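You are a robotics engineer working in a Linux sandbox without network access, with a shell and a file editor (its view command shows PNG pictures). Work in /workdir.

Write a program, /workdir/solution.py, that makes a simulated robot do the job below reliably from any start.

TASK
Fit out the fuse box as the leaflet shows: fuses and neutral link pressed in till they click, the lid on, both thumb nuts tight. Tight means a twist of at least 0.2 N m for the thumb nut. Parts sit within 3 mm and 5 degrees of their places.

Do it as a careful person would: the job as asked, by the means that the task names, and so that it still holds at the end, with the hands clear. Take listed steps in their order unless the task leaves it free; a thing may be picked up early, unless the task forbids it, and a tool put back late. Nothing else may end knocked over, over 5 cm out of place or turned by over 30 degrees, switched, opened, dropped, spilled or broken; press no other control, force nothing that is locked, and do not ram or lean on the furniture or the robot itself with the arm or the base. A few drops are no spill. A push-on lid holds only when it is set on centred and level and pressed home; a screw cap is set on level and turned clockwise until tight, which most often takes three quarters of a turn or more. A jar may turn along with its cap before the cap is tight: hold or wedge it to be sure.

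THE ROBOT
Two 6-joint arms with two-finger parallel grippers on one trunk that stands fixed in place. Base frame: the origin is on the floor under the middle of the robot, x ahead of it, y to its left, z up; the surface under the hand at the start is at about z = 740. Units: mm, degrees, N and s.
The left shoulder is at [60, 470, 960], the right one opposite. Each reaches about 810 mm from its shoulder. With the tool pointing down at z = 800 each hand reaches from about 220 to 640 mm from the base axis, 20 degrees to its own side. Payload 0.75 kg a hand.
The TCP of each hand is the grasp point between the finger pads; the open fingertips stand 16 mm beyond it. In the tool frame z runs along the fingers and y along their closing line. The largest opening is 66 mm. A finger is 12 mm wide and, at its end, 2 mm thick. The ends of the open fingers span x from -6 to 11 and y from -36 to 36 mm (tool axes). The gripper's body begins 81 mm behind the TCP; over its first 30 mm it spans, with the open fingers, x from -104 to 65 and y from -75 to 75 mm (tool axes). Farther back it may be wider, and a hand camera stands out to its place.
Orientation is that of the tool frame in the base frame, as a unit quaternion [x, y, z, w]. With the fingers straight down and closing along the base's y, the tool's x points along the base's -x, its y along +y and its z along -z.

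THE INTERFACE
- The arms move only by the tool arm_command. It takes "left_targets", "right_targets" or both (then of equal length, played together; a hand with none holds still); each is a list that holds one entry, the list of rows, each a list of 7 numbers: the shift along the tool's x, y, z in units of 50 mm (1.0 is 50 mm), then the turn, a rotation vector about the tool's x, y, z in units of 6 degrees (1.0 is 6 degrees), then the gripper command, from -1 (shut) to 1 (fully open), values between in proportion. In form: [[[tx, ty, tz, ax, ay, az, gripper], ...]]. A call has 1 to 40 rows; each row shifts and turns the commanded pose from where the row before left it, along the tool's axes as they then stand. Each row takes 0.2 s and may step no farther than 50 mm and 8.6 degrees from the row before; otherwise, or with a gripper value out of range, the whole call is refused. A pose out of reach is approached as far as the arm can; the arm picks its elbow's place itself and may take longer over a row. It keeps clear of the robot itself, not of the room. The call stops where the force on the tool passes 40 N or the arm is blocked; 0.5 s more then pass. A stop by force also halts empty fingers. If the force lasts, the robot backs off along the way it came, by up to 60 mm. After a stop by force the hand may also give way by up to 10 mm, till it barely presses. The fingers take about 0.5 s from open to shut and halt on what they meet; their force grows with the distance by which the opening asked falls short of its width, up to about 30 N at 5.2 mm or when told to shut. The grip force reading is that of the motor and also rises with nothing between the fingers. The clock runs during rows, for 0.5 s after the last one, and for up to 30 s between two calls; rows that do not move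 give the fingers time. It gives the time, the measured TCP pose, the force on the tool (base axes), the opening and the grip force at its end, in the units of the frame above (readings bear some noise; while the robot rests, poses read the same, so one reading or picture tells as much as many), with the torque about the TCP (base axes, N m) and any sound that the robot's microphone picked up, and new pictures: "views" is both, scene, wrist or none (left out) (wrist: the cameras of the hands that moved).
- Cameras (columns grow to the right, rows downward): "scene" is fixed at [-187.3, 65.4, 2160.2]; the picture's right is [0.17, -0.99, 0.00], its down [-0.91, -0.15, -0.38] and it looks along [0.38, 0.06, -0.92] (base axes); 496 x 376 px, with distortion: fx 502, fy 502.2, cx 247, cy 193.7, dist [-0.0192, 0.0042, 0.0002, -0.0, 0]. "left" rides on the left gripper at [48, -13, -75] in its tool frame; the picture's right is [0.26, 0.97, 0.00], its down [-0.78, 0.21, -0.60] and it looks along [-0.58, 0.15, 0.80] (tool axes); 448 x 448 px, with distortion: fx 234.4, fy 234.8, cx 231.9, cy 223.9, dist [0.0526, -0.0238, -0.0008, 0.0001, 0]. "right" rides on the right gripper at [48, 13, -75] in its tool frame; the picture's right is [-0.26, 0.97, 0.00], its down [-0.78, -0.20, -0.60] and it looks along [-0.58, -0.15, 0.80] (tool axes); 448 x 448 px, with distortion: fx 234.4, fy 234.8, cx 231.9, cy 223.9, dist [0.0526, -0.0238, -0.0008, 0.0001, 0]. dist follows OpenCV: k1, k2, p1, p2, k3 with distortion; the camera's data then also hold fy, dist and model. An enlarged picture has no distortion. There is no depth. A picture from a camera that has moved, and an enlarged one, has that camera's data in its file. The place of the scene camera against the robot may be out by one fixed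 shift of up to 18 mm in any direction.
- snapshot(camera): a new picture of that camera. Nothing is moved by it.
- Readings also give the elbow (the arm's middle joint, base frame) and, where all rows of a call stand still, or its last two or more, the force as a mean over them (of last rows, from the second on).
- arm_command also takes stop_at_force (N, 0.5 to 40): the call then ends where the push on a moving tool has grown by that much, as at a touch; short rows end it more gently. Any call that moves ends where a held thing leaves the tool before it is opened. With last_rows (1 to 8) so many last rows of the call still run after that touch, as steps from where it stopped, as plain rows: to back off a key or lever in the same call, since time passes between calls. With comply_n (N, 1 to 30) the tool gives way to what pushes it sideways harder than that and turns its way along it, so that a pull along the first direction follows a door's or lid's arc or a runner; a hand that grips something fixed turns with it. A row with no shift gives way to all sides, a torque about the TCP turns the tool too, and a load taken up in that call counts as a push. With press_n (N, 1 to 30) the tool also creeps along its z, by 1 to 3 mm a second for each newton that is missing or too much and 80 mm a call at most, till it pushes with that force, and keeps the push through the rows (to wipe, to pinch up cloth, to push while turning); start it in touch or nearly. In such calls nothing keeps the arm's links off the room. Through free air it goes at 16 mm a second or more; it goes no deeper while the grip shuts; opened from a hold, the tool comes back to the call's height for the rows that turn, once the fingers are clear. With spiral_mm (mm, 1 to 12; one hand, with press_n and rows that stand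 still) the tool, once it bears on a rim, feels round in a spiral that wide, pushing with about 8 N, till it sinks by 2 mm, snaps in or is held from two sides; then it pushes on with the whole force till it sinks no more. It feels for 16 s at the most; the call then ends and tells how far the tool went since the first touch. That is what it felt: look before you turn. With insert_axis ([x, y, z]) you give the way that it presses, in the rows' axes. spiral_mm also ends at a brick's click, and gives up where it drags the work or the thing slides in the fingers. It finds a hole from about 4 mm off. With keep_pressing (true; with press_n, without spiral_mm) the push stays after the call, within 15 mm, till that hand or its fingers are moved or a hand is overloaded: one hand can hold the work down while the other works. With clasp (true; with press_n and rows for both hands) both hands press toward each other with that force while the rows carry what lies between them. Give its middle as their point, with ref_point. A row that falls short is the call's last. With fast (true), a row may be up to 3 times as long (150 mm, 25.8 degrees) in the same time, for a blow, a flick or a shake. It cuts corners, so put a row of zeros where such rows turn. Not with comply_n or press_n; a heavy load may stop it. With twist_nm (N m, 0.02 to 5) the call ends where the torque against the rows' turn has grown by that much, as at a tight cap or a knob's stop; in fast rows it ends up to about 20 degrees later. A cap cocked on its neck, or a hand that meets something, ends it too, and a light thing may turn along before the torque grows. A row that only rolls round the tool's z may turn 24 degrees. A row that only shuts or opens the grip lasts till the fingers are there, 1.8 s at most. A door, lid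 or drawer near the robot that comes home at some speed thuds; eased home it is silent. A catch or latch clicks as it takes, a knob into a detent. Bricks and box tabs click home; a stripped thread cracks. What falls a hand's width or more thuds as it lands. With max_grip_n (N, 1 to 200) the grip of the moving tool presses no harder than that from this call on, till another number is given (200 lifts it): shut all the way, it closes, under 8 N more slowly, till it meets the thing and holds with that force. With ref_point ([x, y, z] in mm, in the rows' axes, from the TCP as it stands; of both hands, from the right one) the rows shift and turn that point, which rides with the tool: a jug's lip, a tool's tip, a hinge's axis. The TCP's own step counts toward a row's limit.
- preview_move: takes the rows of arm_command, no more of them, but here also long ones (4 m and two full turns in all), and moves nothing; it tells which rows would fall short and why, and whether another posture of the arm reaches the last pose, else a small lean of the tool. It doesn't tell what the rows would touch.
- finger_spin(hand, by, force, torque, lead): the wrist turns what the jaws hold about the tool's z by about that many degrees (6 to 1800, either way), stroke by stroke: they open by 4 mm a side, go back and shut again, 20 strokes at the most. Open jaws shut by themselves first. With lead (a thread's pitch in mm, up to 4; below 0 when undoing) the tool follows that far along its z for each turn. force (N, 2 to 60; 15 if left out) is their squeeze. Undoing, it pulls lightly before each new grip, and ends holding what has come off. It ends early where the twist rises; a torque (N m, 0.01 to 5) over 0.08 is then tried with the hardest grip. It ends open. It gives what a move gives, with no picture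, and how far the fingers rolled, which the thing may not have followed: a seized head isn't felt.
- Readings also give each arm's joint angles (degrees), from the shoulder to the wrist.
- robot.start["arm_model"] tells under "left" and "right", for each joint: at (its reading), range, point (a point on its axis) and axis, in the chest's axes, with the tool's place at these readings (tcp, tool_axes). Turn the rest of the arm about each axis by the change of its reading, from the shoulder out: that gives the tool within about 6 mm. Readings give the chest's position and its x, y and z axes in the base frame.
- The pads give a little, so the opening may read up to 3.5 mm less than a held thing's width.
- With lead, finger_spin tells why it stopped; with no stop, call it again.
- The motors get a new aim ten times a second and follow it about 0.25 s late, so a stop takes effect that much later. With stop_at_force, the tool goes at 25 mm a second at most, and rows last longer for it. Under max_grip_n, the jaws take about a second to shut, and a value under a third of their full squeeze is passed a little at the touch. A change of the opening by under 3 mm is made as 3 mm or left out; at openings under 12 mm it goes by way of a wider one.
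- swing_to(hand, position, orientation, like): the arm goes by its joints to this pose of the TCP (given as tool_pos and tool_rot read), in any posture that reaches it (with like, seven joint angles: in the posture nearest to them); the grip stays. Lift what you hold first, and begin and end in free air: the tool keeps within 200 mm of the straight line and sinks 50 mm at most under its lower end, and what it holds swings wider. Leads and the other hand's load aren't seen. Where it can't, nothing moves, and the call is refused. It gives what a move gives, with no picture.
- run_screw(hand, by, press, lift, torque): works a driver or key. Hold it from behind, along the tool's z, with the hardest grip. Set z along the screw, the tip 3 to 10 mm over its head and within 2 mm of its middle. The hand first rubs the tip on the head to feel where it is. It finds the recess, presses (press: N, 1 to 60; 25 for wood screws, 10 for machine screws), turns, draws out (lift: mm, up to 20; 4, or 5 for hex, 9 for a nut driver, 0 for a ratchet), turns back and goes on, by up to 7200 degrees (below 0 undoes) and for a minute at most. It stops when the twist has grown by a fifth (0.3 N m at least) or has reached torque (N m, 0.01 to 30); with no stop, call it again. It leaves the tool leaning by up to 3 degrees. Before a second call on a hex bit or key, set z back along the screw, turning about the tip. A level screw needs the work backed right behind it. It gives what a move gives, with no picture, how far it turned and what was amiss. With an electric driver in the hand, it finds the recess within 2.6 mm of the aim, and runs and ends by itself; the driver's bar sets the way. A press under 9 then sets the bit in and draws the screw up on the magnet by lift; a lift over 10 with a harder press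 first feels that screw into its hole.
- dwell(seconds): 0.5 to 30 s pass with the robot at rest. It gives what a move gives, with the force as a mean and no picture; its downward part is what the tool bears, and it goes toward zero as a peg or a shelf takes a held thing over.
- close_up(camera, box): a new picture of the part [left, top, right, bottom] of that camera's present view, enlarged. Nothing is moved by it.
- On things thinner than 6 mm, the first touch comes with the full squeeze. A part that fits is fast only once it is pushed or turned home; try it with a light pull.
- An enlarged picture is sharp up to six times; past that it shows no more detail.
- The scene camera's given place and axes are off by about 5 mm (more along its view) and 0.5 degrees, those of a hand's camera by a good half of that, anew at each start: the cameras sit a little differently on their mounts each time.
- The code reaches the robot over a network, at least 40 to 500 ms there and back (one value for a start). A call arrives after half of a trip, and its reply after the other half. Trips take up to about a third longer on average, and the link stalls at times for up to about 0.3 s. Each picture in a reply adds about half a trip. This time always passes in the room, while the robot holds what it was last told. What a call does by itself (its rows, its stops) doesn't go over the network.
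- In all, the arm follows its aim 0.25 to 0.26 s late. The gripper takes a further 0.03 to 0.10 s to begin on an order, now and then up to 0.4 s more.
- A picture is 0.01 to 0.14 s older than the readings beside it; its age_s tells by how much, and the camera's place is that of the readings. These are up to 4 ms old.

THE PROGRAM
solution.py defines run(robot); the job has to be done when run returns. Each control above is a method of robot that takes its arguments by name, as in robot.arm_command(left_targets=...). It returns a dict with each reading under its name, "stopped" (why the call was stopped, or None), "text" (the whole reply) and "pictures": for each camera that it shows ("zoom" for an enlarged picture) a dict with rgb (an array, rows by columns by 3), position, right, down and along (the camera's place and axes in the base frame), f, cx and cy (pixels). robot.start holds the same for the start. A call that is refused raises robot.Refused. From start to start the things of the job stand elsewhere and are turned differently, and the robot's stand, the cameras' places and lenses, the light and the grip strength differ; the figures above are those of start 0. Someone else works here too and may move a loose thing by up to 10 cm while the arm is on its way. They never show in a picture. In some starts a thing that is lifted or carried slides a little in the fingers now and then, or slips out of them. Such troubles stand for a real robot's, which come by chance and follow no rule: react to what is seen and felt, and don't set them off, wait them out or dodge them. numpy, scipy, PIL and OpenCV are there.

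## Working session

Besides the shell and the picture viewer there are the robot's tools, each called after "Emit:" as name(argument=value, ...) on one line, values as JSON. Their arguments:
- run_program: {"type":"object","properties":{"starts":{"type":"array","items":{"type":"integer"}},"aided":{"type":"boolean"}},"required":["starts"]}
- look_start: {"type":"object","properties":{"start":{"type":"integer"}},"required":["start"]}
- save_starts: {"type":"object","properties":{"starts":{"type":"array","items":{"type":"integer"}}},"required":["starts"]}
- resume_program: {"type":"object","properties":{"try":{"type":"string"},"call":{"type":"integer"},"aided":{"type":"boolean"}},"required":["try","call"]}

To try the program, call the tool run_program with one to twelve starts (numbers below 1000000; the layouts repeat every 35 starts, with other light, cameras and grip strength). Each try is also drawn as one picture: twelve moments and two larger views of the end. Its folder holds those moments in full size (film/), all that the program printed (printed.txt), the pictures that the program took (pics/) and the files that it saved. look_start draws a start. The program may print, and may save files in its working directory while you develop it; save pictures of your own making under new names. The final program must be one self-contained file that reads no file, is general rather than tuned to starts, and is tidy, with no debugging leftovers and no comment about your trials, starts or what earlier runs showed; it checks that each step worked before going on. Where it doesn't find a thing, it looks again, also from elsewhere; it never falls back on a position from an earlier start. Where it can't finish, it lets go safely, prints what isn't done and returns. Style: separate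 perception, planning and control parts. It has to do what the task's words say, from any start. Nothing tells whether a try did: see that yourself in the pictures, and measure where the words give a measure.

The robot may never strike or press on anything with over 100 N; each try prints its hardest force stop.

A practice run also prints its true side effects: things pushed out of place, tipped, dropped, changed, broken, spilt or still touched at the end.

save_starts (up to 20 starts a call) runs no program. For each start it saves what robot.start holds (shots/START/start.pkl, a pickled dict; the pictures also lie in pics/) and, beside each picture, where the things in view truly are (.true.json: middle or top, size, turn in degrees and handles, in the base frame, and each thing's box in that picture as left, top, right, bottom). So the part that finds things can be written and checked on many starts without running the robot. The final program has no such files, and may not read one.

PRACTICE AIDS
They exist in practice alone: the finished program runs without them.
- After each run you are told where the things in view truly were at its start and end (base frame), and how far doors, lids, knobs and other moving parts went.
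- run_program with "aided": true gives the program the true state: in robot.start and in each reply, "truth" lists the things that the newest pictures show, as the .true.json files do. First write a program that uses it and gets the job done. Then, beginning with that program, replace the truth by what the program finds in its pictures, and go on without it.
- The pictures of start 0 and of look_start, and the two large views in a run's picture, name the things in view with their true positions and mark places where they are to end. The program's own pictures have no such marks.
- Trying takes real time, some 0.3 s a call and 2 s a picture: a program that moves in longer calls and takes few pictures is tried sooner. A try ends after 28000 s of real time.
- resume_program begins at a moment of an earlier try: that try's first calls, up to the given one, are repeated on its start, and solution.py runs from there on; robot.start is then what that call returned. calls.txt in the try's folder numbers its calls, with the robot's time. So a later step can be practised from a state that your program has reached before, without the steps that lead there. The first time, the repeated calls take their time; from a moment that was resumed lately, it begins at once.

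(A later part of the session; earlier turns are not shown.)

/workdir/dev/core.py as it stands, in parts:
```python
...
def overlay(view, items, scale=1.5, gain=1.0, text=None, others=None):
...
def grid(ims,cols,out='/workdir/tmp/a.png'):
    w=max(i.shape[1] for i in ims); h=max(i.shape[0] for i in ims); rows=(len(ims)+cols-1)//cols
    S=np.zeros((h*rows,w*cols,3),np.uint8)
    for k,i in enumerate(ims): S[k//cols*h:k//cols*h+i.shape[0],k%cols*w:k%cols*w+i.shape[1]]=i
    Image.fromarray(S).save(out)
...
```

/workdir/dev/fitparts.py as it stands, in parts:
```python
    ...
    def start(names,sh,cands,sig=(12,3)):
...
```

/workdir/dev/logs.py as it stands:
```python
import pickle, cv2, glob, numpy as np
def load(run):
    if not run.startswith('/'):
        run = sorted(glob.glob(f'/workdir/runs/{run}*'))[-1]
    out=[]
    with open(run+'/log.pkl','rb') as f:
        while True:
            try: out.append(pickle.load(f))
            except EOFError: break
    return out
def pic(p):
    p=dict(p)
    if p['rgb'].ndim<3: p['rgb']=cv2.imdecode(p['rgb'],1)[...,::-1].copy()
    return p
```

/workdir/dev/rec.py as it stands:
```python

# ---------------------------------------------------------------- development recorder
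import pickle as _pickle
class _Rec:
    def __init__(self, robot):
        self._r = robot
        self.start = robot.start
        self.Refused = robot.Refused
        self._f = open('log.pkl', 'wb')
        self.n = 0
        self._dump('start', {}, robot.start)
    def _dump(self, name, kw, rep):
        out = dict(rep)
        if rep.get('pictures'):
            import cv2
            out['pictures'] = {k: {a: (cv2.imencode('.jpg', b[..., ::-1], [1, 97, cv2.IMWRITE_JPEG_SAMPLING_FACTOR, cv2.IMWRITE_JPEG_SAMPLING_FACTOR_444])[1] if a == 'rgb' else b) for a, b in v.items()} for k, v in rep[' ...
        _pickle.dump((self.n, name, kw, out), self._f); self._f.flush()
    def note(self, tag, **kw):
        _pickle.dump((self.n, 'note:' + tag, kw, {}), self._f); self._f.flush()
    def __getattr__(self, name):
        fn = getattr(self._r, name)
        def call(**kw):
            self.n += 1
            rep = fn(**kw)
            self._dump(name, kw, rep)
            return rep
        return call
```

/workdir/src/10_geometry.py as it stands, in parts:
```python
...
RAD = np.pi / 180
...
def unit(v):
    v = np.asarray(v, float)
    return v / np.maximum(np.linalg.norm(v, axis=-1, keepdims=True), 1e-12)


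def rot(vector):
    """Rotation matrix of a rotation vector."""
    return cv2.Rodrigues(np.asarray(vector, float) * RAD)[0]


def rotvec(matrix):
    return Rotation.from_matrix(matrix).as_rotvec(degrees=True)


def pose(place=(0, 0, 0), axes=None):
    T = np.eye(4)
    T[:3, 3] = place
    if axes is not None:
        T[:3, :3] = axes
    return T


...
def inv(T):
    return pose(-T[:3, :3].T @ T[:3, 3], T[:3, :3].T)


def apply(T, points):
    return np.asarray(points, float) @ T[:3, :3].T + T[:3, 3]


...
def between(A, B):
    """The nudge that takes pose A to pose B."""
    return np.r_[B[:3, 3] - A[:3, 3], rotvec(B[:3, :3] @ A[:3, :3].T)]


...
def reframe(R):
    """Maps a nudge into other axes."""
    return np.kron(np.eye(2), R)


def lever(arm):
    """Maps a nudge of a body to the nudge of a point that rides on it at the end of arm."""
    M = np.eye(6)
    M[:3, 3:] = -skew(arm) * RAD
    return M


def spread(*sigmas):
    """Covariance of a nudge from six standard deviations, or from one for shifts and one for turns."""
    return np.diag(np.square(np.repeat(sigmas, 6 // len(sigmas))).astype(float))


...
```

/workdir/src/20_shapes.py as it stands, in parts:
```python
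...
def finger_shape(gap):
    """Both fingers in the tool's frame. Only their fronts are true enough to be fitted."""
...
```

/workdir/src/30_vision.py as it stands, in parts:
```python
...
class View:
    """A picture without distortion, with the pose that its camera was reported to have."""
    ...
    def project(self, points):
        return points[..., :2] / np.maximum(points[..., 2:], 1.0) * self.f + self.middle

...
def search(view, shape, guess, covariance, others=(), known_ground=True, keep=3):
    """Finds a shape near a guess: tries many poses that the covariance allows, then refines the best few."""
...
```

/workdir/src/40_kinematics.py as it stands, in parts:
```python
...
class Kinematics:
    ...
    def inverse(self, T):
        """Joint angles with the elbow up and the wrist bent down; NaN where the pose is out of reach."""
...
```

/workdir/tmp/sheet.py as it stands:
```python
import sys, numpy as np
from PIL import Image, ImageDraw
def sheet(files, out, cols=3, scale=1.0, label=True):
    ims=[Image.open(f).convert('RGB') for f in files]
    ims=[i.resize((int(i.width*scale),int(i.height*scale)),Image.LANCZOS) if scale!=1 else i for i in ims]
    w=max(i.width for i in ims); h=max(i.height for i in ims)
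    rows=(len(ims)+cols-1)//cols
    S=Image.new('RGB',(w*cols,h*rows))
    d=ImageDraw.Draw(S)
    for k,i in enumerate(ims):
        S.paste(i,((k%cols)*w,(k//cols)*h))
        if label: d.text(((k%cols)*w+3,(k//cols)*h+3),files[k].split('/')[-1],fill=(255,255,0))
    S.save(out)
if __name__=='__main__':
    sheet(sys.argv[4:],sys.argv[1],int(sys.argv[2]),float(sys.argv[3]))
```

View /workdir/tmp/a.png

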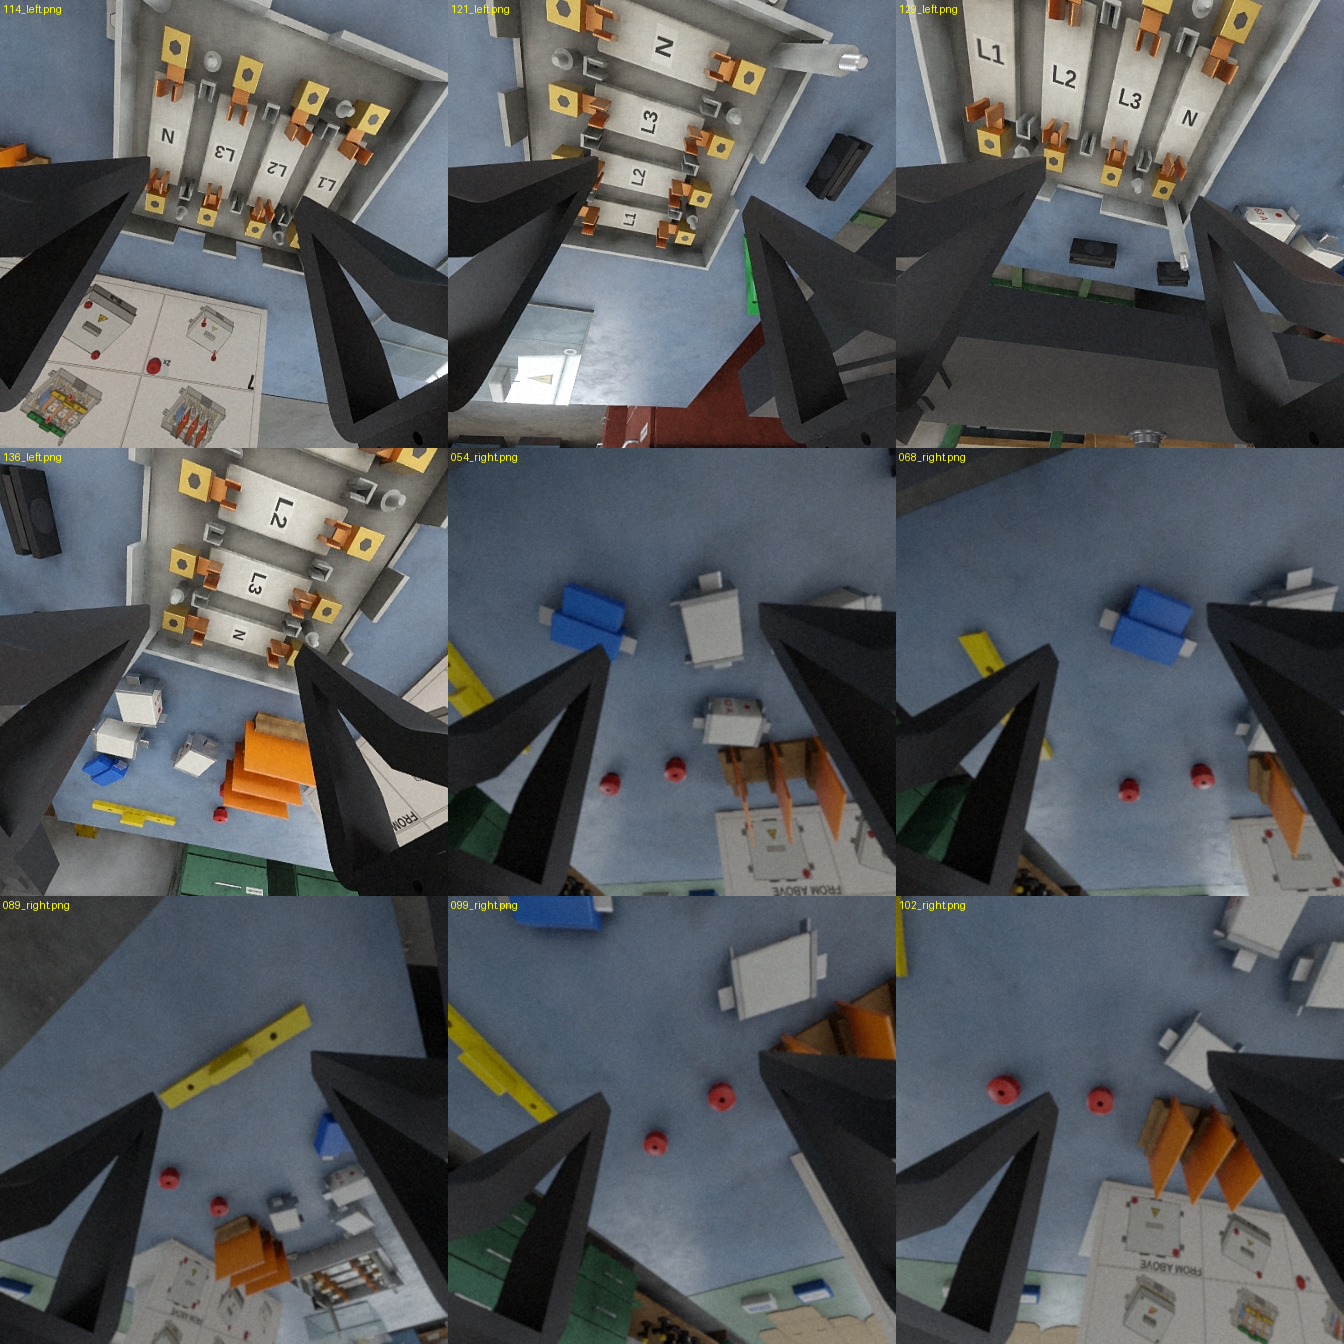

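```bash
cd /workdir; cat > dev/e3.py <<'EOF'

DOWN=np.diag([-1.,1,-1])
np.set_printoptions(precision=2, suppress=True, linewidth=170)
def tool(r,side): return pose(r[side+'_tool_pos'],Rotation.from_quat(r[side+'_tool_rot']).as_matrix())
def run(robot):
    import time; t0=time.time()
    robot=_Rec(robot)
    K=Kinematics(robot.start,'left')
    print(K.range)
    rack=np.mean([t['centre'] for t in robot.start['truth'] if t['name']=='partition'],axis=0)
    box=np.array([rack[0]-107,rack[1]+248,760])
    def swing(side,T):
        return robot.swing_to(hand=side,position=list(map(float,T[:3,3])),orientation=list(map(float,Rotation.from_matrix(T[:3,:3]).as_quat())))
    swing('right',pose([330,-600,1100],DOWN)); swing('left',pose([330,700,1100],DOWN))
    sc=robot.snapshot(camera='scene')['pictures']['scene']
    v=View(sc); u=v.project(apply(inv(v.pose),box)); h=v.f*170/1500
    robot.close_up(camera='scene',box=[int(u[0]-h),int(u[1]-h),int(u[0]+h),int(u[1]+h)])
    rng=np.random.default_rng(1)
    cam=pose([48,-13,-75],Rotation.from_matrix(np.c_[[0.26,0.97,0],[-0.78,0.21,-0.6],[-0.58,0.15,0.8]]).as_matrix())
    poses=[]
    while len(poses)<44:
        a=rng.uniform(0,360); R=rot(rng.uniform(0,55)*np.array([np.cos(a*RAD),np.sin(a*RAD),0]))@rot([0,0,rng.uniform(-180,180)])@DOWN
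        look=unit(R@cam[:3,:3]@np.array([0,-0.45,1]))
        c=box+rng.normal(size=3)*[25,25,0]-look*rng.uniform(230,400)
        T=pose(c-R@cam[:3,3],R)
        q=K.inverse(T)
        if not np.all((q>K.range[:,0]+10)&(q<K.range[:,1]-10)) or q[4]<15 or q[2]<25 or abs(q[5])>150: continue
        pts=apply(T,[[x,y,z] for x,y,z in itertools.product((-115,65),(-75,75),(-81,-140))]+[[0,0,16]])
        if pts[:,2].min()<890 or pts[:,0].max()>570 or look[2]>-0.6: continue
        poses.append((q,T))
    q=K.inverse(pose([330,700,1100],DOWN))
    while poses:
        k=int(np.argmin([np.abs(p[0]-q).sum() for p in poses])); q,T=poses.pop(k)
        try: r=swing('left',T)
        except robot.Refused as e:
            print(e); continue
        robot.note('pose',T=T); robot.snapshot(camera='left')
    print('A',time.time()-t0)
    T=pose([box[0]+60,box[1],930],DOWN); r=swing('left',T); print(r['text'])
    def rows(rs,**kw): return robot.arm_command(left_targets=[[list(map(float,x)) for x in rs]],**kw)
    print(robot.preview_move(left_targets=[[[0,0,0,0,0,0,1]]]))
    print(robot.preview_move(left_targets=[[[-10,0,0,0,0,0,1]]]))
    # back and forth with pictures
    for d in ([.2,0,0,0,0,0],[-.4,0,0,0,0,0],[0,.3,0,0,0,0],[0,-.6,0,0,0,0],[0,0,0,0,0,1],[0,0,0,0,0,-1.4],[0,0,0,1,0,0],[0,0,0,-1.4,0,0]):
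        rows([[*d,1],[0]*6+[1],[*-np.array(d),1],[0]*6+[1]],views='wrist'); robot.note('bf',d=d)
    # touch the box's floor region: shut fingers on ceramic of L2
    r=rows([[0]*6+[-1]]*4)
    T=pose([box[0]-20,box[1]+24,850],DOWN); swing('left',T)
    r=rows([[0,0,.2,0,0,0,-1]]*12,stop_at_force=8,views='wrist'); print(r['text'])
    print(robot.preview_move(left_targets=[[[0,0,0,0,0,0,-1]]])['text'])
    r=rows([[0]*6+[-1]]*3); print(r['text'])
    r=rows([[0]*6+[-1]]*10,press_n=20,views='wrist'); print(r['text'])
    r=rows([[0]*6+[-1]]*3,views='wrist'); print(r['text'])
    for k in range(6):
        r=rows([[0,0,-.04,0,0,0,-1]]); print(r['left_tool_pos'],r['left_force'])
    r=rows([[0,0,-.5,0,0,0,-1]]*4,views='wrist'); print(r['text'])
    print('B',time.time()-t0)
EOF
cat src/10_geometry.py src/20_shapes.py src/30_vision.py src/40_kinematics.py dev/rec.py dev/e3.py > solution.py; python3 -c "
import pickle,json
s=pickle.load(open('/workdir/shots/1/start.pkl','rb')); print(s.keys()); print({k:v for k,v in s['pictures']['left'].items() if k!='rgb'}); print(s['left_tool_pos'],s['left_tool_rot'],s['left_joint angles'])
for k in (1,2,4):
  t=json.load(open(f'/workdir/shots/{k}/pics/000_scene.true.json'))['things']; print([(x['name'],x['centre']) for x in t if x['name'] in('partition','leaflet')])
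"
```

```text
dict_keys(['stopped', 'text', 'clock', 'left_tool_pos', 'left_tool_rot', 'left_force', 'left_torque', 'left_finger_gap', 'left_gripper_force', 'left_joint angles', 'left_elbow', 'right_tool_pos', 'right_tool_rot', 'right_force', 'right_torque', 'right_finger_gap', 'right_gripper_force', 'right_joint angles', 'right_elbow', 'chest position', 'chest axes', 'pictures', 'arm_model'])
{'position': array([ 230.3,   61.7, 1123.6]), 'right': array([-0.2516,  0.9677,  0.0161]), 'down': array([0.7808, 0.1931, 0.5942]), 'along': array([ 0.5719,  0.1621, -0.8042]), 'f': 234.4, 'cx': 231.9, 'cy': 223.9, 'fy': 234.8, 'dist': array([ 0.0526, -0.0238, -0.0008,  0.0001,  0.    ]), 'model': 'radial', 'age_s': 0.026}
[279.0, 75.2, 1050.1] [0.002, 1.0, 0.007, -0.003] [61.0, 19.4, 0.0, 65.5, 0.0, 96.0, 60.7]
[('partition', [513.0, -91.0, 779.0]), ('partition', [513.0, -136.0, 779.0]), ('partition', [513.0, -179.0, 779.0])]
[('partition', [513.0, 8.0, 779.0]), ('partition', [513.0, -37.0, 779.0]), ('partition', [513.0, -79.0, 779.0]), ('leaflet', [718.0, 87.0, 873.0])]
[('partition', [513.0, 8.0, 779.0]), ('partition', [513.0, -37.0, 779.0]), ('partition', [513.0, -79.0, 779.0])]
```

Emit:
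run_program(starts=[1,2], aided=true)

```text
start 1: the program ran to its end; ended at 97 s after 117 calls; force stops 0; side effects: none; picture: runs/006_start1/film.png
truly, at the start (base frame, mm): wide grommet middle [263.0, 129.0, 753.0], turned 47.0 degrees; narrow grommet middle [276.0, 58.0, 753.0], turned -115.0 degrees; narrow grommet middle [539.0, 79.0, 753.0], turned 137.0 degrees; partition middle [513.0, -91.0, 779.0], turned -90.0 degrees; partition middle [513.0, -136.0, 779.0], turned -90.0 degrees; partition middle [513.0, -179.0, 779.0], turned -90.0 degrees; terminal cover middle [357.0, -250.0, 752.0], turned 74.0 degrees; terminal cover middle [245.0, 411.0, 752.0], turned 66.0 degrees; box lid middle [459.0, 393.0, 778.0], turned -63.0 degrees; blade fuse middle [278.0, 221.0, 754.0], turned -11.0 degrees; blade fuse middle [380.0, -66.0, 754.0], turned -79.0 degrees; blade fuse middle [348.0, -428.0, 754.0], turned 36.0 degrees; neutral link middle [256.0, -300.0, 751.0], turned -110.0 degrees; thumb nut middle [445.0, -223.0, 750.0], turned -9.0 degrees; thumb nut middle [499.0, -258.0, 750.0], turned -149.0 degrees
truly, at the end (base frame, mm): wide grommet middle [263.0, 129.0, 753.0], turned 47.0 degrees; narrow grommet middle [276.0, 58.0, 753.0], turned -115.0 degrees; narrow grommet middle [539.0, 79.0, 753.0], turned 137.0 degrees; partition middle [513.0, -91.0, 779.0], turned -90.0 degrees; partition middle [513.0, -136.0, 779.0], turned -90.0 degrees; partition middle [513.0, -179.0, 779.0], turned -90.0 degrees; terminal cover middle [357.0, -250.0, 752.0], turned 74.0 degrees; terminal cover middle [245.0, 411.0, 752.0], turned 66.0 degrees; box lid middle [459.0, 393.0, 778.0], turned -63.0 degrees; blade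 fuse middle [278.0, 221.0, 754.0], turned -11.0 degrees; blade fuse middle [380.0, -66.0, 754.0], turned -79.0 degrees; blade fuse middle [348.0, -428.0, 754.0], turned 36.0 degrees; neutral link middle [256.0, -300.0, 751.0], turned -110.0 degrees; thumb nut middle [445.0, -223.0, 750.0], turned -9.0 degrees; thumb nut middle [499.0, -258.0, 750.0], turned -149.0 degrees; leaflet middle [742.0, 17.0, 873.0], turned -91.0 degrees
gap: 0.0
left_gripper_force: 24.2
left_joint angles: [45.4, 35.6, 0.0, 90.2, -0.1, 54.6, 45.6]
left_elbow: [217.1, 310.9, 1169.0]
right_tool_pos: [330.1, -600.1, 1094.9]
right_tool_rot: [0.001, 1.0, 0.004, -0.009]
right_force: [0.4, -0.3, 0.2]
right_mean force: [0.43, -0.11, 0.13]
right_torque: [0.0, 0.0, -0.06]
right_finger_gap: 66.0
right_gripper_force: 0.0
right_joint angles: [-25.7, -10.3, 0.0, 94.8, 0.0, 96.7, -25.7]
right_elbow: [65.1, -472.0, 1266.1]
left joints allow a turn about the tool's z of: [220.0, -130.0]
chest position: [-0.4, 0.1, 959.9]
chest axes: [[1.0, 0.0, 0.0004], [0.0, 1.0, -0.0001], [-0.0004, 0.0001, 1.0]]
clock: 90.6
left_tool_pos: [386.3, 138.9, 793.6]
left_tool_rot: [-0.002, 1.0, 0.003, -0.002]
left_force: [-6.5, 5.7, 18.4]
left_mean force: [-6.38, 6.96, 18.25]
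left_torque: [0.14, 0.25, 0.02]
left_finger_gap: 0.0
left_gripper_force: 23.8
left_joint angles: [45.4, 35.6, 0.0, 90.2, -0.1, 54.5, 45.6]
left_elbow: [217.1, 310.9, 1169.0]
right_tool_pos: [330.1, -600.1, 1094.9]
right_tool_rot: [0.001, 1.0, 0.004, -0.009]
right_force: [-0.1, -1.1, -0.6]
right_mean force: [0.58, 0.01, 0.07]
right_torque: [0.03, 0.02, -0.03]
right_finger_gap: 66.0
right_gripper_force: 0.1
right_joint angles: [-25.7, -10.3, 0.0, 94.8, 0.0, 96.7, -25.7]
right_elbow: [65.1, -472.0, 1266.1]
left joints allow a turn about the tool's z of: [220.0, -130.0]
chest position: [-0.3, 0.1, 959.9]
chest axes: [[1.0, 0.0, 0.0004], [0.0, 1.0, -0.0001], [-0.0004, 0.0001, 1.0]]
[386.4, 139.0, 793.5] [-3.8, 4.9, 14.2]
[386.4, 139.0, 793.4] [-5.5, 4.6, 13.4]
[386.4, 139.0, 793.4] [-4.1, 4.1, 9.0]
[386.3, 139.0, 793.4] [-1.4, 0.8, 5.5]
[386.3, 139.1, 793.4] [0.2, 0.1, 1.9]
[386.1, 139.2, 793.3] [-0.4, 1.6, -1.3]
clock: 96.7
left_tool_pos: [384.0, 141.4, 884.4]
left_tool_rot: [-0.002, 1.0, 0.01, -0.01]
left_force: [-0.2, -0.7, -4.3]
left_torque: [-0.18, -0.13, 0.0]
left_finger_gap: 0.0
left_gripper_force: 23.9
left_joint angles: [45.5, 27.2, 0.0, 85.4, -0.1, 69.0, 45.6]
left_elbow: [193.0, 334.1, 1199.9]
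right_tool_pos: [330.1, -600.1, 1095.0]
right_tool_rot: [0.001, 1.0, 0.004, -0.009]
right_force: [0.5, -0.3, 0.4]
right_torque: [0.03, 0.04, -0.03]
right_finger_gap: 66.0
right_gripper_force: 0.1
right_joint angles: [-25.7, -10.3, 0.0, 94.8, 0.0, 96.7, -25.7]
right_elbow: [65.1, -472.0, 1266.1]
left joints allow a turn about the tool's z of: [220.0, -130.0]
chest position: [-0.0, -0.0, 959.9]
chest axes: [[1.0, 0.0, 0.0], [0.0, 1.0, 0.0], [0.0, 0.0, 1.0]]
B 154.79230785369873

start 2: the program ran to its end; ended at 126 s after 117 calls; force stops 1, the hardest at 40 N; side effects: none; picture: runs/006_start2/film.png
truly, at the start (base frame, mm): wide grommet middle [252.0, 244.0, 753.0], turned -163.0 degrees; narrow grommet middle [248.0, 61.0, 753.0], turned 96.0 degrees; narrow grommet middle [517.0, 357.0, 753.0], turned 175.0 degrees; partition middle [513.0, 8.0, 779.0], turned -90.0 degrees; partition middle [513.0, -37.0, 779.0], turned -90.0 degrees; partition middle [513.0, -79.0, 779.0], turned -90.0 degrees; terminal cover middle [463.0, -305.0, 752.0], turned -35.0 degrees; terminal cover middle [266.0, 476.0, 752.0], turned 61.0 degrees; box lid middle [552.0, 580.0, 778.0], turned 95.0 degrees; blade fuse middle [327.0, -13.0, 754.0], turned -33.0 degrees; blade fuse middle [417.0, -41.0, 754.0], turned -3.0 degrees; blade fuse middle [517.0, -169.0, 754.0], turned 82.0 degrees; neutral link middle [332.0, -228.0, 751.0], turned -84.0 degrees; thumb nut middle [251.0, 151.0, 750.0], turned 5.0 degrees; thumb nut middle [634.0, -179.0, 750.0], turned -176.0 degrees; leaflet middle [718.0, 87.0, 873.0], turned -95.0 degrees
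truly, at the end (base frame, mm): wide grommet middle [252.0, 244.0, 753.0], turned -163.0 degrees; narrow grommet middle [248.0, 61.0, 753.0], turned 96.0 degrees; narrow grommet middle [517.0, 357.0, 753.0], turned 175.0 degrees; partition middle [513.0, 8.0, 779.0], turned -90.0 degrees; partition middle [513.0, -37.0, 779.0], turned -90.0 degrees; partition middle [513.0, -79.0, 779.0], turned -90.0 degrees; terminal cover middle [463.0, -305.0, 752.0], turned -35.0 degrees; terminal cover middle [266.0, 476.0, 752.0], turned 61.0 degrees; box lid middle [552.0, 580.0, 778.0], turned 95.0 degrees; blade fuse middle [327.0, -13.0, 754.0], turned -33.0 degrees; blade fuse middle [417.0, -41.0, 754.0], turned -3.0 degrees; blade fuse middle [517.0, -169.0, 754.0], turned 82.0 degrees; neutral link middle [332.0, -228.0, 751.0], turned -84.0 degrees; thumb nut middle [251.0, 151.0, 750.0], turned 5.0 degrees; thumb nut middle [634.0, -179.0, 750.0], turned -176.0 degrees; leaflet middle [718.0, 87.0, 873.0], turned -95.0 degrees
ight_mean force: [0.29, -0.05, 0.15]
right_torque: [0.03, 0.03, -0.02]
right_finger_gap: 65.9
right_gripper_force: 0.2
right_joint angles: [-25.7, -10.5, 0.0, 94.9, 0.0, 96.5, -25.7]
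right_elbow: [64.1, -471.9, 1266.0]
left joints allow a turn about the tool's z of: [210.0, -140.0]
chest position: [-0.0, 0.1, 960.0]
chest axes: [[1.0, 0.0, 0.0], [0.0, 1.0, 0.0], [0.0, 0.0, 1.0]]
stops so far: 1, the hardest at 40 N
stopped in row 4 (left hand): the force on the tool passed its limit at 40 N (the readings are from after the stop); the commanded pose is now the measured one
clock: 117.7
left_tool_pos: [384.5, 239.6, 794.9]
left_tool_rot: [-0.001, 1.0, 0.006, -0.004]
left_force: [-2.9, 2.7, -1.0]
left_mean force: [-3.16, 2.71, -0.99]
left_torque: [-0.09, -0.21, -0.06]
left_finger_gap: 0.0
left_gripper_force: 0.0
left_joint angles: [35.5, 26.1, 0.0, 108.0, -0.4, 46.9, 35.8]
left_elbow: [211.0, 362.0, 1203.0]
right_tool_pos: [329.8, -599.6, 1095.2]
right_tool_rot: [0.0, 1.0, 0.003, -0.007]
right_force: [0.7, 0.0, 0.5]
right_mean force: [0.36, -0.28, 0.02]
right_torque: [0.0, 0.01, -0.01]
right_finger_gap: 65.9
right_gripper_force: 0.1
right_joint angles: [-25.7, -10.5, 0.0, 94.9, 0.0, 96.5, -25.7]
right_elbow: [64.1, -471.9, 1266.0]
left joints allow a turn about the tool's z of: [210.0, -140.0]
chest position: [-0.0, 0.1, 960.0]
chest axes: [[1.0, 0.0, 0.0], [0.0, 1.0, 0.0], [0.0, 0.0, 1.0]]
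stops so far: 1, the hardest at 40 N
[384.2, 239.9, 795.1] [-1.6, 1.6, -1.7]
[383.5, 240.2, 795.4] [-1.9, 1.3, -4.1]
[383.3, 240.4, 795.6] [0.8, -0.5, -4.0]
[382.8, 241.1, 795.8] [0.3, 0.5, -4.6]
[382.2, 241.2, 798.6] [0.6, -0.4, -5.3]
[382.5, 241.2, 799.9] [0.1, -0.3, -5.6]
clock: 125.4
left_tool_pos: [384.5, 240.1, 899.1]
left_tool_rot: [-0.002, 1.0, 0.011, -0.01]
left_force: [0.5, -0.5, -3.8]
left_torque: [-0.04, -0.23, -0.03]
left_finger_gap: 0.0
left_gripper_force: 0.1
left_joint angles: [35.5, 15.2, 0.0, 101.6, -0.3, 65.1, 35.8]
left_elbow: [171.0, 391.0, 1234.0]
right_tool_pos: [329.8, -599.5, 1095.3]
right_tool_rot: [0.0, 1.0, 0.003, -0.007]
right_force: [-0.1, -0.4, 0.2]
right_torque: [0.02, 0.0, 0.0]
right_finger_gap: 65.9
right_gripper_force: 0.0
right_joint angles: [-25.7, -10.5, 0.0, 94.9, 0.0, 96.5, -25.7]
right_elbow: [64.1, -471.9, 1266.0]
left joints allow a turn about the tool's z of: [210.0, -140.0]
chest position: [-0.0, 0.1, 960.0]
chest axes: [[1.0, 0.0, 0.0], [0.0, 1.0, 0.0], [0.0, 0.0, 1.0]]
stops so far: 1, the hardest at 40 N
B 173.85875272750854
```

```bash
cd /workdir; ls runs
```

```text
002_start1
003_start0
004_start0
005_start0
006_start1
006_start2
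```

```bash
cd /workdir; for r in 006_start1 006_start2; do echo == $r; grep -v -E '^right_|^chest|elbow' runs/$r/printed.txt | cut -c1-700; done
```

```text
== 006_start1
[[-175.  175.]
 [-104.   70.]
 [   2.  178.]
 [-175.  175.]
 [-105.  126.]
 [-175.  175.]]
A 111.04932594299316
clock: 67.6
left_tool_pos: [464.1, 115.4, 922.2]
left_tool_rot: [0.0, 1.0, 0.006, -0.006]
left_force: [-10.6, 9.1, -2.5]
left_torque: [-0.21, -0.11, 0.01]
left_finger_gap: 66.0
left_gripper_force: 0.1
left_joint angles: [41.3, 41.1, 0.0, 53.7, 0.0, 86.2, 41.2]
{'stopped': None, 'text': 'every row is in reach', 'every row is in reach': '', 'truth': [{'name': 'wide grommet', 'centre': [263.0, 129.0, 753.0], 'size': [54.0, 18.0, 26.0], 'yaw': 47.0, 'tilt': 0, 'foot_top_z': [740.0, 765.0]}, {'name': 'narrow grommet', 'centre': [276.0, 58.0, 753.0], 'size': [38.0, 18.0, 26.0], 'yaw': -115.0, 'tilt': 0, 'foot_top_z': [740.0, 765.0]}, {'name': 'narrow grommet', 'centre': [539.0, 79.0, 753.0], 'size': [38.0, 18.0, 26.0], 'yaw': 137.0, 'tilt': 0, 'foot_top_z': [740.0, 765.0]}, {'name': 'partition', 'centre': [513.0, -91.0, 779.0], 'size': [3.0, 88.0, 66.0], 'yaw': -90.0, 'tilt': 3, 'foot_top_z': [746.0, 812.0]}, {'name': 'partition', 'centre': [513.0, -136
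{'stopped': None, 'text': 'left hand would fall short: row 1 (row 1: the arm is stretched; short by 447.0 mm and 0.0 degrees; no clear posture reaches the last pose from here)', 'left hand would fall short': 'row 1 (row 1: the arm is stretched; short by 447.0 mm and 0.0 degrees; no clear posture reaches the last pose from here)', 'truth': [{'name': 'wide grommet', 'centre': [263.0, 129.0, 753.0], 'size': [54.0, 18.0, 26.0], 'yaw': 47.0, 'tilt': 0, 'foot_top_z': [740.0, 765.0]}, {'name': 'narrow grommet', 'centre': [276.0, 58.0, 753.0], 'size': [38.0, 18.0, 26.0], 'yaw': -115.0, 'tilt': 0, 'foot_top_z': [740.0, 765.0]}, {'name': 'narrow grommet', 'centre': [539.0, 79.0, 753.0], 'size': [38.0,
clock: 85.5
left_tool_pos: [386.0, 138.9, 793.7]
left_tool_rot: [-0.002, 1.0, 0.004, -0.002]
left_force: [0.7, -0.5, 0.6]
left_torque: [-0.1, -0.06, 0.06]
left_finger_gap: 0.0
left_gripper_force: 24.3
left_joint angles: [45.5, 35.7, 0.0, 90.1, -0.1, 54.8, 45.7]
left joints allow a turn about the tool's z of: [220.0, -130.0]
stopped in row 7 (left hand): the force on the tool changed by as much as was asked; the commanded pose now lies on the row's line, as far along as the tool got
every row is in reach
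clock: 86.8
left_tool_pos: [386.0, 139.0, 793.7]
left_tool_rot: [-0.002, 1.0, 0.004, -0.002]
left_force: [0.7, -0.7, 0.5]
left_mean force: [0.74, -0.6, 0.05]
left_torque: [-0.03, -0.04, 0.02]
left_finger_gap: 0.0
left_gripper_force: 23.7
left_joint angles: [45.5, 35.7, 0.0, 90.1, -0.1, 54.8, 45.7]
left joints allow a turn about the tool's z of: [220.0, -130.0]
clock: 89.4
left_tool_pos: [386.3, 138.9, 793.6]
left_tool_rot: [-0.002, 1.0, 0.003, -0.002]
left_force: [-6.9, 7.3, 18.1]
left_mean force: [-7.14, 7.42, 19.63]
left_torque: [0.1, 0.15, 0.02]
left_finger_gap: 0.0
left_gripper_force: 24.2
left_joint angles: [45.4, 35.6, 0.0, 90.2, -0.1, 54.6, 45.6]
left joints allow a turn about the tool's z of: [220.0, -130.0]
clock: 90.6
left_tool_pos: [386.3, 138.9, 793.6]
left_tool_rot: [-0.002, 1.0, 0.003, -0.002]
left_force: [-6.5, 5.7, 18.4]
left_mean force: [-6.38, 6.96, 18.25]
left_torque: [0.14, 0.25, 0.02]
left_finger_gap: 0.0
left_gripper_force: 23.8
left_joint angles: [45.4, 35.6, 0.0, 90.2, -0.1, 54.5, 45.6]
left joints allow a turn about the tool's z of: [220.0, -130.0]
[386.4, 139.0, 793.5] [-3.8, 4.9, 14.2]
[386.4, 139.0, 793.4] [-5.5, 4.6, 13.4]
[386.4, 139.0, 793.4] [-4.1, 4.1, 9.0]
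[386.3, 139.0, 793.4] [-1.4, 0.8, 5.5]
[386.3, 139.1, 793.4] [0.2, 0.1, 1.9]
[386.1, 139.2, 793.3] [-0.4, 1.6, -1.3]
clock: 96.7
left_tool_pos: [384.0, 141.4, 884.4]
left_tool_rot: [-0.002, 1.0, 0.01, -0.01]
left_force: [-0.2, -0.7, -4.3]
left_torque: [-0.18, -0.13, 0.0]
left_finger_gap: 0.0
left_gripper_force: 23.9
left_joint angles: [45.5, 27.2, 0.0, 85.4, -0.1, 69.0, 45.6]
left joints allow a turn about the tool's z of: [220.0, -130.0]
B 154.79230785369873
== 006_start2
[[-175.  175.]
 [-104.   70.]
 [   2.  178.]
 [-175.  175.]
 [-105.  126.]
 [-175.  175.]]
A 130.31918263435364
clock: 91.8
left_tool_pos: [463.3, 213.4, 922.9]
left_tool_rot: [0.003, 1.0, 0.007, -0.007]
left_force: [-7.6, 4.8, -2.1]
left_torque: [-0.02, -0.23, -0.04]
left_finger_gap: 65.9
left_gripper_force: 0.1
left_joint angles: [32.6, 27.5, 0.0, 77.1, -0.2, 76.5, 32.3]
{'stopped': None, 'text': 'every row is in reach', 'every row is in reach': '', 'truth': [{'name': 'wide grommet', 'centre': [252.0, 244.0, 753.0], 'size': [54.0, 18.0, 26.0], 'yaw': -163.0, 'tilt': 0, 'foot_top_z': [740.0, 765.0]}, {'name': 'narrow grommet', 'centre': [248.0, 61.0, 753.0], 'size': [38.0, 18.0, 26.0], 'yaw': 96.0, 'tilt': 0, 'foot_top_z': [740.0, 765.0]}, {'name': 'narrow grommet', 'centre': [517.0, 357.0, 753.0], 'size': [38.0, 18.0, 26.0], 'yaw': 175.0, 'tilt': 0, 'foot_top_z': [740.0, 765.0]}, {'name': 'partition', 'centre': [513.0, 8.0, 779.0], 'size': [3.0, 88.0, 66.0], 'yaw': -90.0, 'tilt': 3, 'foot_top_z': [746.0, 812.0]}, {'name': 'partition', 'centre': [513.0, -37.0
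{'stopped': None, 'text': 'left hand would fall short: row 1 (row 1: the arm is stretched; short by 385.0 mm and 0.0 degrees; no clear posture reaches the last pose from here)', 'left hand would fall short': 'row 1 (row 1: the arm is stretched; short by 385.0 mm and 0.0 degrees; no clear posture reaches the last pose from here)', 'truth': [{'name': 'wide grommet', 'centre': [252.0, 244.0, 753.0], 'size': [54.0, 18.0, 26.0], 'yaw': -163.0, 'tilt': 0, 'foot_top_z': [740.0, 765.0]}, {'name': 'narrow grommet', 'centre': [248.0, 61.0, 753.0], 'size': [38.0, 18.0, 26.0], 'yaw': 96.0, 'tilt': 0, 'foot_top_z': [740.0, 765.0]}, {'name': 'narrow grommet', 'centre': [517.0, 357.0, 753.0], 'size': [38.0
clock: 112.9
left_tool_pos: [385.4, 237.1, 798.8]
left_tool_rot: [-0.001, 1.0, 0.003, -0.002]
left_force: [2.1, -1.7, 2.9]
left_torque: [-0.11, -0.05, 0.04]
left_finger_gap: 0.0
left_gripper_force: 25.7
left_joint angles: [35.6, 25.7, 0.0, 107.7, 0.0, 47.1, 35.7]
left joints allow a turn about the tool's z of: [210.0, -140.0]
stopped in row 6 (left hand): the force on the tool changed by as much as was asked; the commanded pose now lies on the row's line, as far along as the tool got
every row is in reach
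clock: 114.8
left_tool_pos: [384.9, 237.4, 798.9]
left_tool_rot: [-0.001, 1.0, 0.003, -0.004]
left_force: [0.7, -1.0, -0.1]
left_mean force: [1.62, -0.78, -0.01]
left_torque: [-0.15, -0.18, 0.02]
left_finger_gap: 0.0
left_gripper_force: 25.5
left_joint angles: [35.6, 25.7, 0.0, 107.7, -0.1, 47.3, 35.8]
left joints allow a turn about the tool's z of: [210.0, -140.0]
clock: 116.2
left_tool_pos: [384.4, 240.0, 794.7]
left_tool_rot: [-0.001, 1.0, 0.007, -0.005]
left_force: [-3.1, 2.0, -1.0]
left_mean force: [-1.4, 1.26, 6.02]
left_torque: [-0.07, -0.23, -0.03]
left_finger_gap: 0.0
left_gripper_force: 0.1
left_joint angles: [35.5, 26.1, 0.0, 108.0, -0.4, 46.8, 35.8]
left joints allow a turn about the tool's z of: [210.0, -140.0]
stops so far: 1, the hardest at 40 N
stopped in row 4 (left hand): the force on the tool passed its limit at 40 N (the readings are from after the stop); the commanded pose is now the measured one
clock: 117.7
left_tool_pos: [384.5, 239.6, 794.9]
left_tool_rot: [-0.001, 1.0, 0.006, -0.004]
left_force: [-2.9, 2.7, -1.0]
left_mean force: [-3.16, 2.71, -0.99]
left_torque: [-0.09, -0.21, -0.06]
left_finger_gap: 0.0
left_gripper_force: 0.0
left_joint angles: [35.5, 26.1, 0.0, 108.0, -0.4, 46.9, 35.8]
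left joints allow a turn about the tool's z of: [210.0, -140.0]
stops so far: 1, the hardest at 40 N
[384.2, 239.9, 795.1] [-1.6, 1.6, -1.7]
[383.5, 240.2, 795.4] [-1.9, 1.3, -4.1]
[383.3, 240.4, 795.6] [0.8, -0.5, -4.0]
[382.8, 241.1, 795.8] [0.3, 0.5, -4.6]
[382.2, 241.2, 798.6] [0.6, -0.4, -5.3]
[382.5, 241.2, 799.9] [0.1, -0.3, -5.6]
clock: 125.4
left_tool_pos: [384.5, 240.1, 899.1]
left_tool_rot: [-0.002, 1.0, 0.011, -0.01]
left_force: [0.5, -0.5, -3.8]
left_torque: [-0.04, -0.23, -0.03]
left_finger_gap: 0.0
left_gripper_force: 0.1
left_joint angles: [35.5, 15.2, 0.0, 101.6, -0.3, 65.1, 35.8]
left joints allow a turn about the tool's z of: [210.0, -140.0]
stops so far: 1, the hardest at 40 N
B 173.85875272750854
```

```bash
cd /workdir; ls runs/006_start1/pics | grep png | tail -14 | tr '\n' ' '; A=$(ls runs/006_start1/pics/*left.png | tail -4); B=$(ls runs/006_start2/pics/*left.png | tail -4); python3 tmp/sheet.py tmp/a.png 4 0.8 $A $B runs/006_start1/pics/*zoom.png runs/006_start2/pics/*zoom.png runs/006_start1/pics/003_scene.png runs/006_start2/pics/003_scene.png
```

```text
100_left.png 102_left.png 106_left.png 108_left.png 109_left.png 110_left.png 111_left.png 113_left.png 114_left.png 115_left.png 119_left.png 123_left.png 124_left.png 132_left.png 
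```

View /workdir/tmp/a.png

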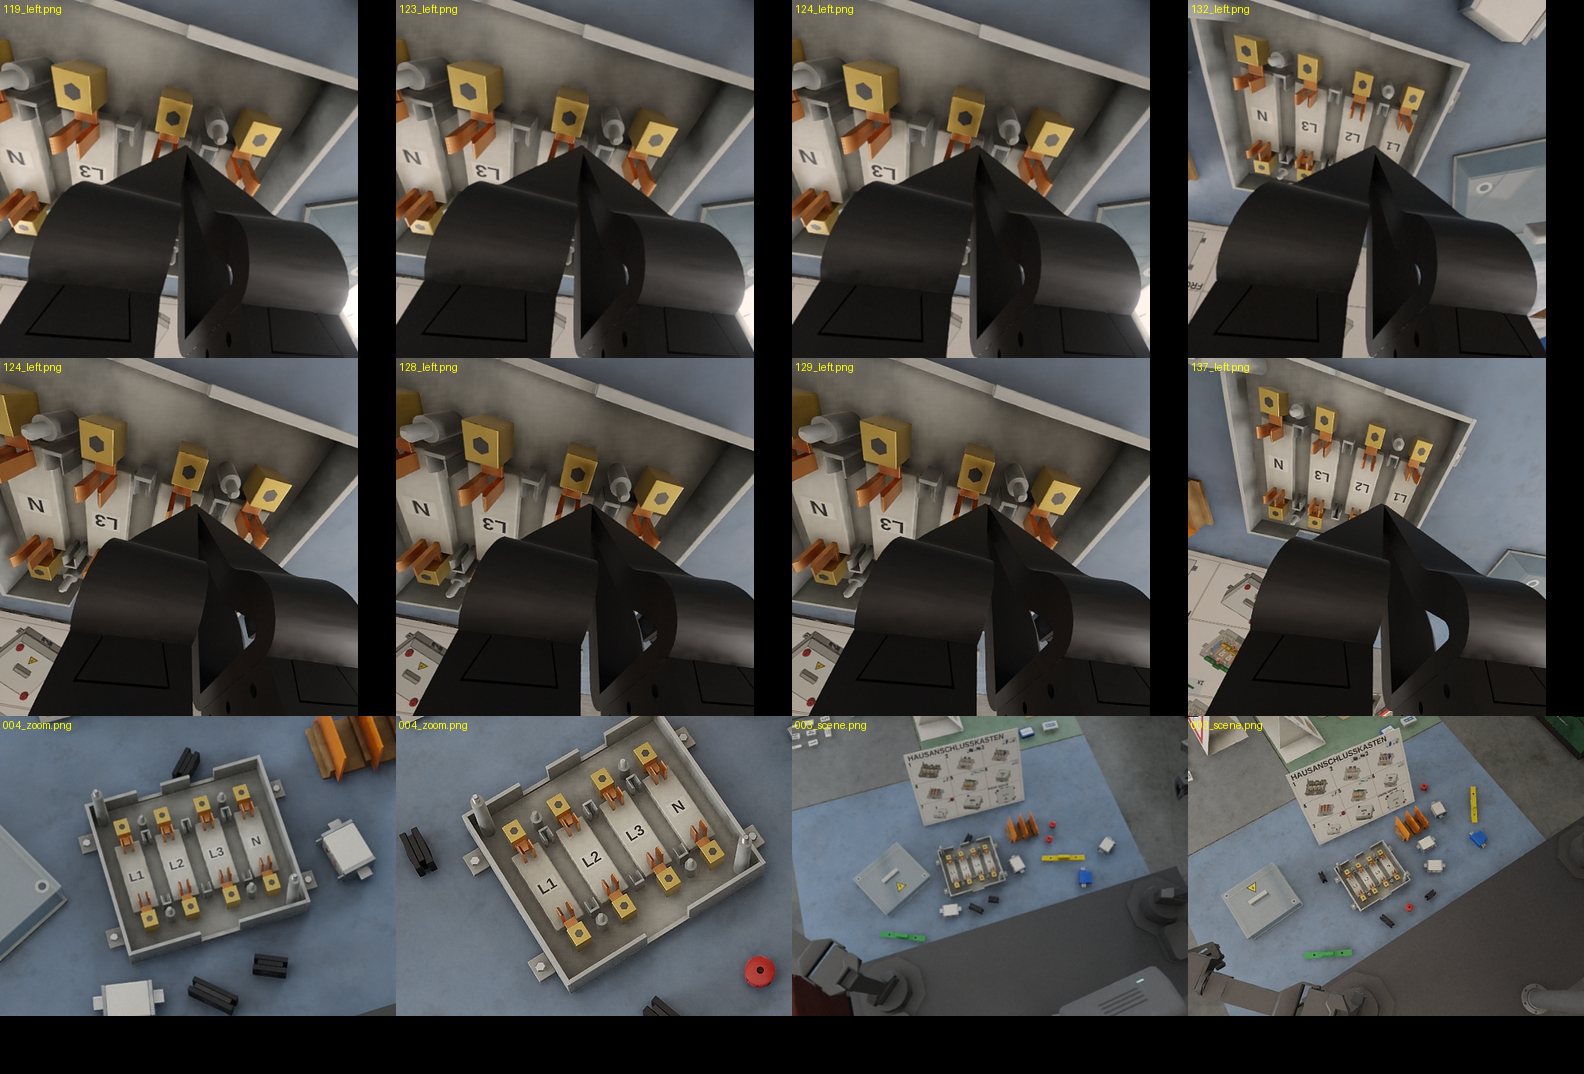

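```bash
cd /workdir; cat > dev/armfit0.py <<'EOF'
from core import *
import sys,time
run=sys.argv[1]
log=load(run); st=log[0][3]
rack=np.mean([t['centre'] for t in st['truth'] if t['name']=='partition'],axis=0)
z=[pic(r['pictures']['zoom']) for n,name,kw,r in log if name=='close_up'][0]; v=View(z)
B=pose([rack[0]-107,rack[1]+248,740])
R=inv(v.pose)[:3,:3]
f=search(v,BOX,inv(v.pose)@B,reframe(R)@spread(20,20,3,.5,.5,3)@reframe(R).T); B=v.pose@f.pose
print('box',B[:3,3],rotvec(B[:3,:3]),f.support)
K=Kinematics(st,'left')
p=st['pictures']['left']; mount=inv(tool(st,'left'))@View(p).pose
obs=[];ims=[]
for n,name,kw,r in log[1:]:
    if 'left' not in (r.get('pictures') or {}): continue
    v=View(pic(r['pictures']['left'])); G=inv(v.pose)@B
    gap=r.get('left_finger_gap',66)
    cov=lever(G[:3,3])@spread(14,3)@lever(G[:3,3]).T
    f=search(v,BOX,G,cov,[(finger_shape(gap),inv(mount))])
    obs.append(dict(n=n,cam=v.pose,fit=f.pose,info=f.information,support=f.support,name=name,rep={k:r[k] for k in r if k.startswith('left_')}))
    print(n,name,round(f.support,2),f.count,between(v.pose,B@inv(f.pose)),K.inverse(v.pose@inv(mount)))
    if len(obs)%5==1: ims.append(overlay(v,[(BOX,f.pose)],0.8))
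grid(ims,4,f'/workdir/tmp/{run}.png')
pickle.dump((B,mount,obs),open(f'/workdir/tmp/{run}.pkl','wb'))
EOF
cd dev; (python3 armfit0.py 006_start1 > ../tmp/o1.txt &  python3 armfit0.py 006_start2 > ../tmp/o2.txt; wait); cat ../tmp/o1.txt; head -30 ../tmp/o2.txt
```

```text
box [421.4  112.7  736.85] [0.12 0.26 0.02] 0.7207751931573119
box [419.71 186.22 733.43] [-0.05  0.34 -0.27] 0.7103316287278069Traceback (most recent call last):
  File "/workdir/dev/armfit0.py", line 12, in <module>
    p=st['pictures']['left']; mount=inv(tool(st,'left'))@View(p).pose
                                                         ~~~~^^^
  File "/workdir/src/30_vision.py", line 23, in __init__
    maps = cv2.initUndistortRectifyMap(lens, np.array(picture["dist"], float), None, ideal,
                                       rgb.shape[1::-1], cv2.CV_32FC1)
cv2.error: OpenCV(4.12.0) :-1: error: (-5:Bad argument) in function 'initUndistortRectifyMap'
> Overload resolution failed:
>  - Can't parse 'size'. Expected sequence length 2, got 1
>  - Can't parse 'size'. Expected sequence length 2, got 1

Traceback (most recent call last):
  File "/workdir/dev/armfit0.py", line 12, in <module>
    p=st['pictures']['left']; mount=inv(tool(st,'left'))@View(p).pose
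                                                         ~~~~^^^
  File "/workdir/src/30_vision.py", line 23, in __init__
    maps = cv2.initUndistortRectifyMap(lens, np.array(picture["dist"], float), None, ideal,
cv2.error: OpenCV(4.12.0) :-1: error: (-5:Bad argument) in function 'initUndistortRectifyMap'
> Overload resolution failed:
>  - Can't parse 'size'. Expected sequence length 2, got 1
>  - Can't parse 'size'. Expected sequence length 2, got 1
```

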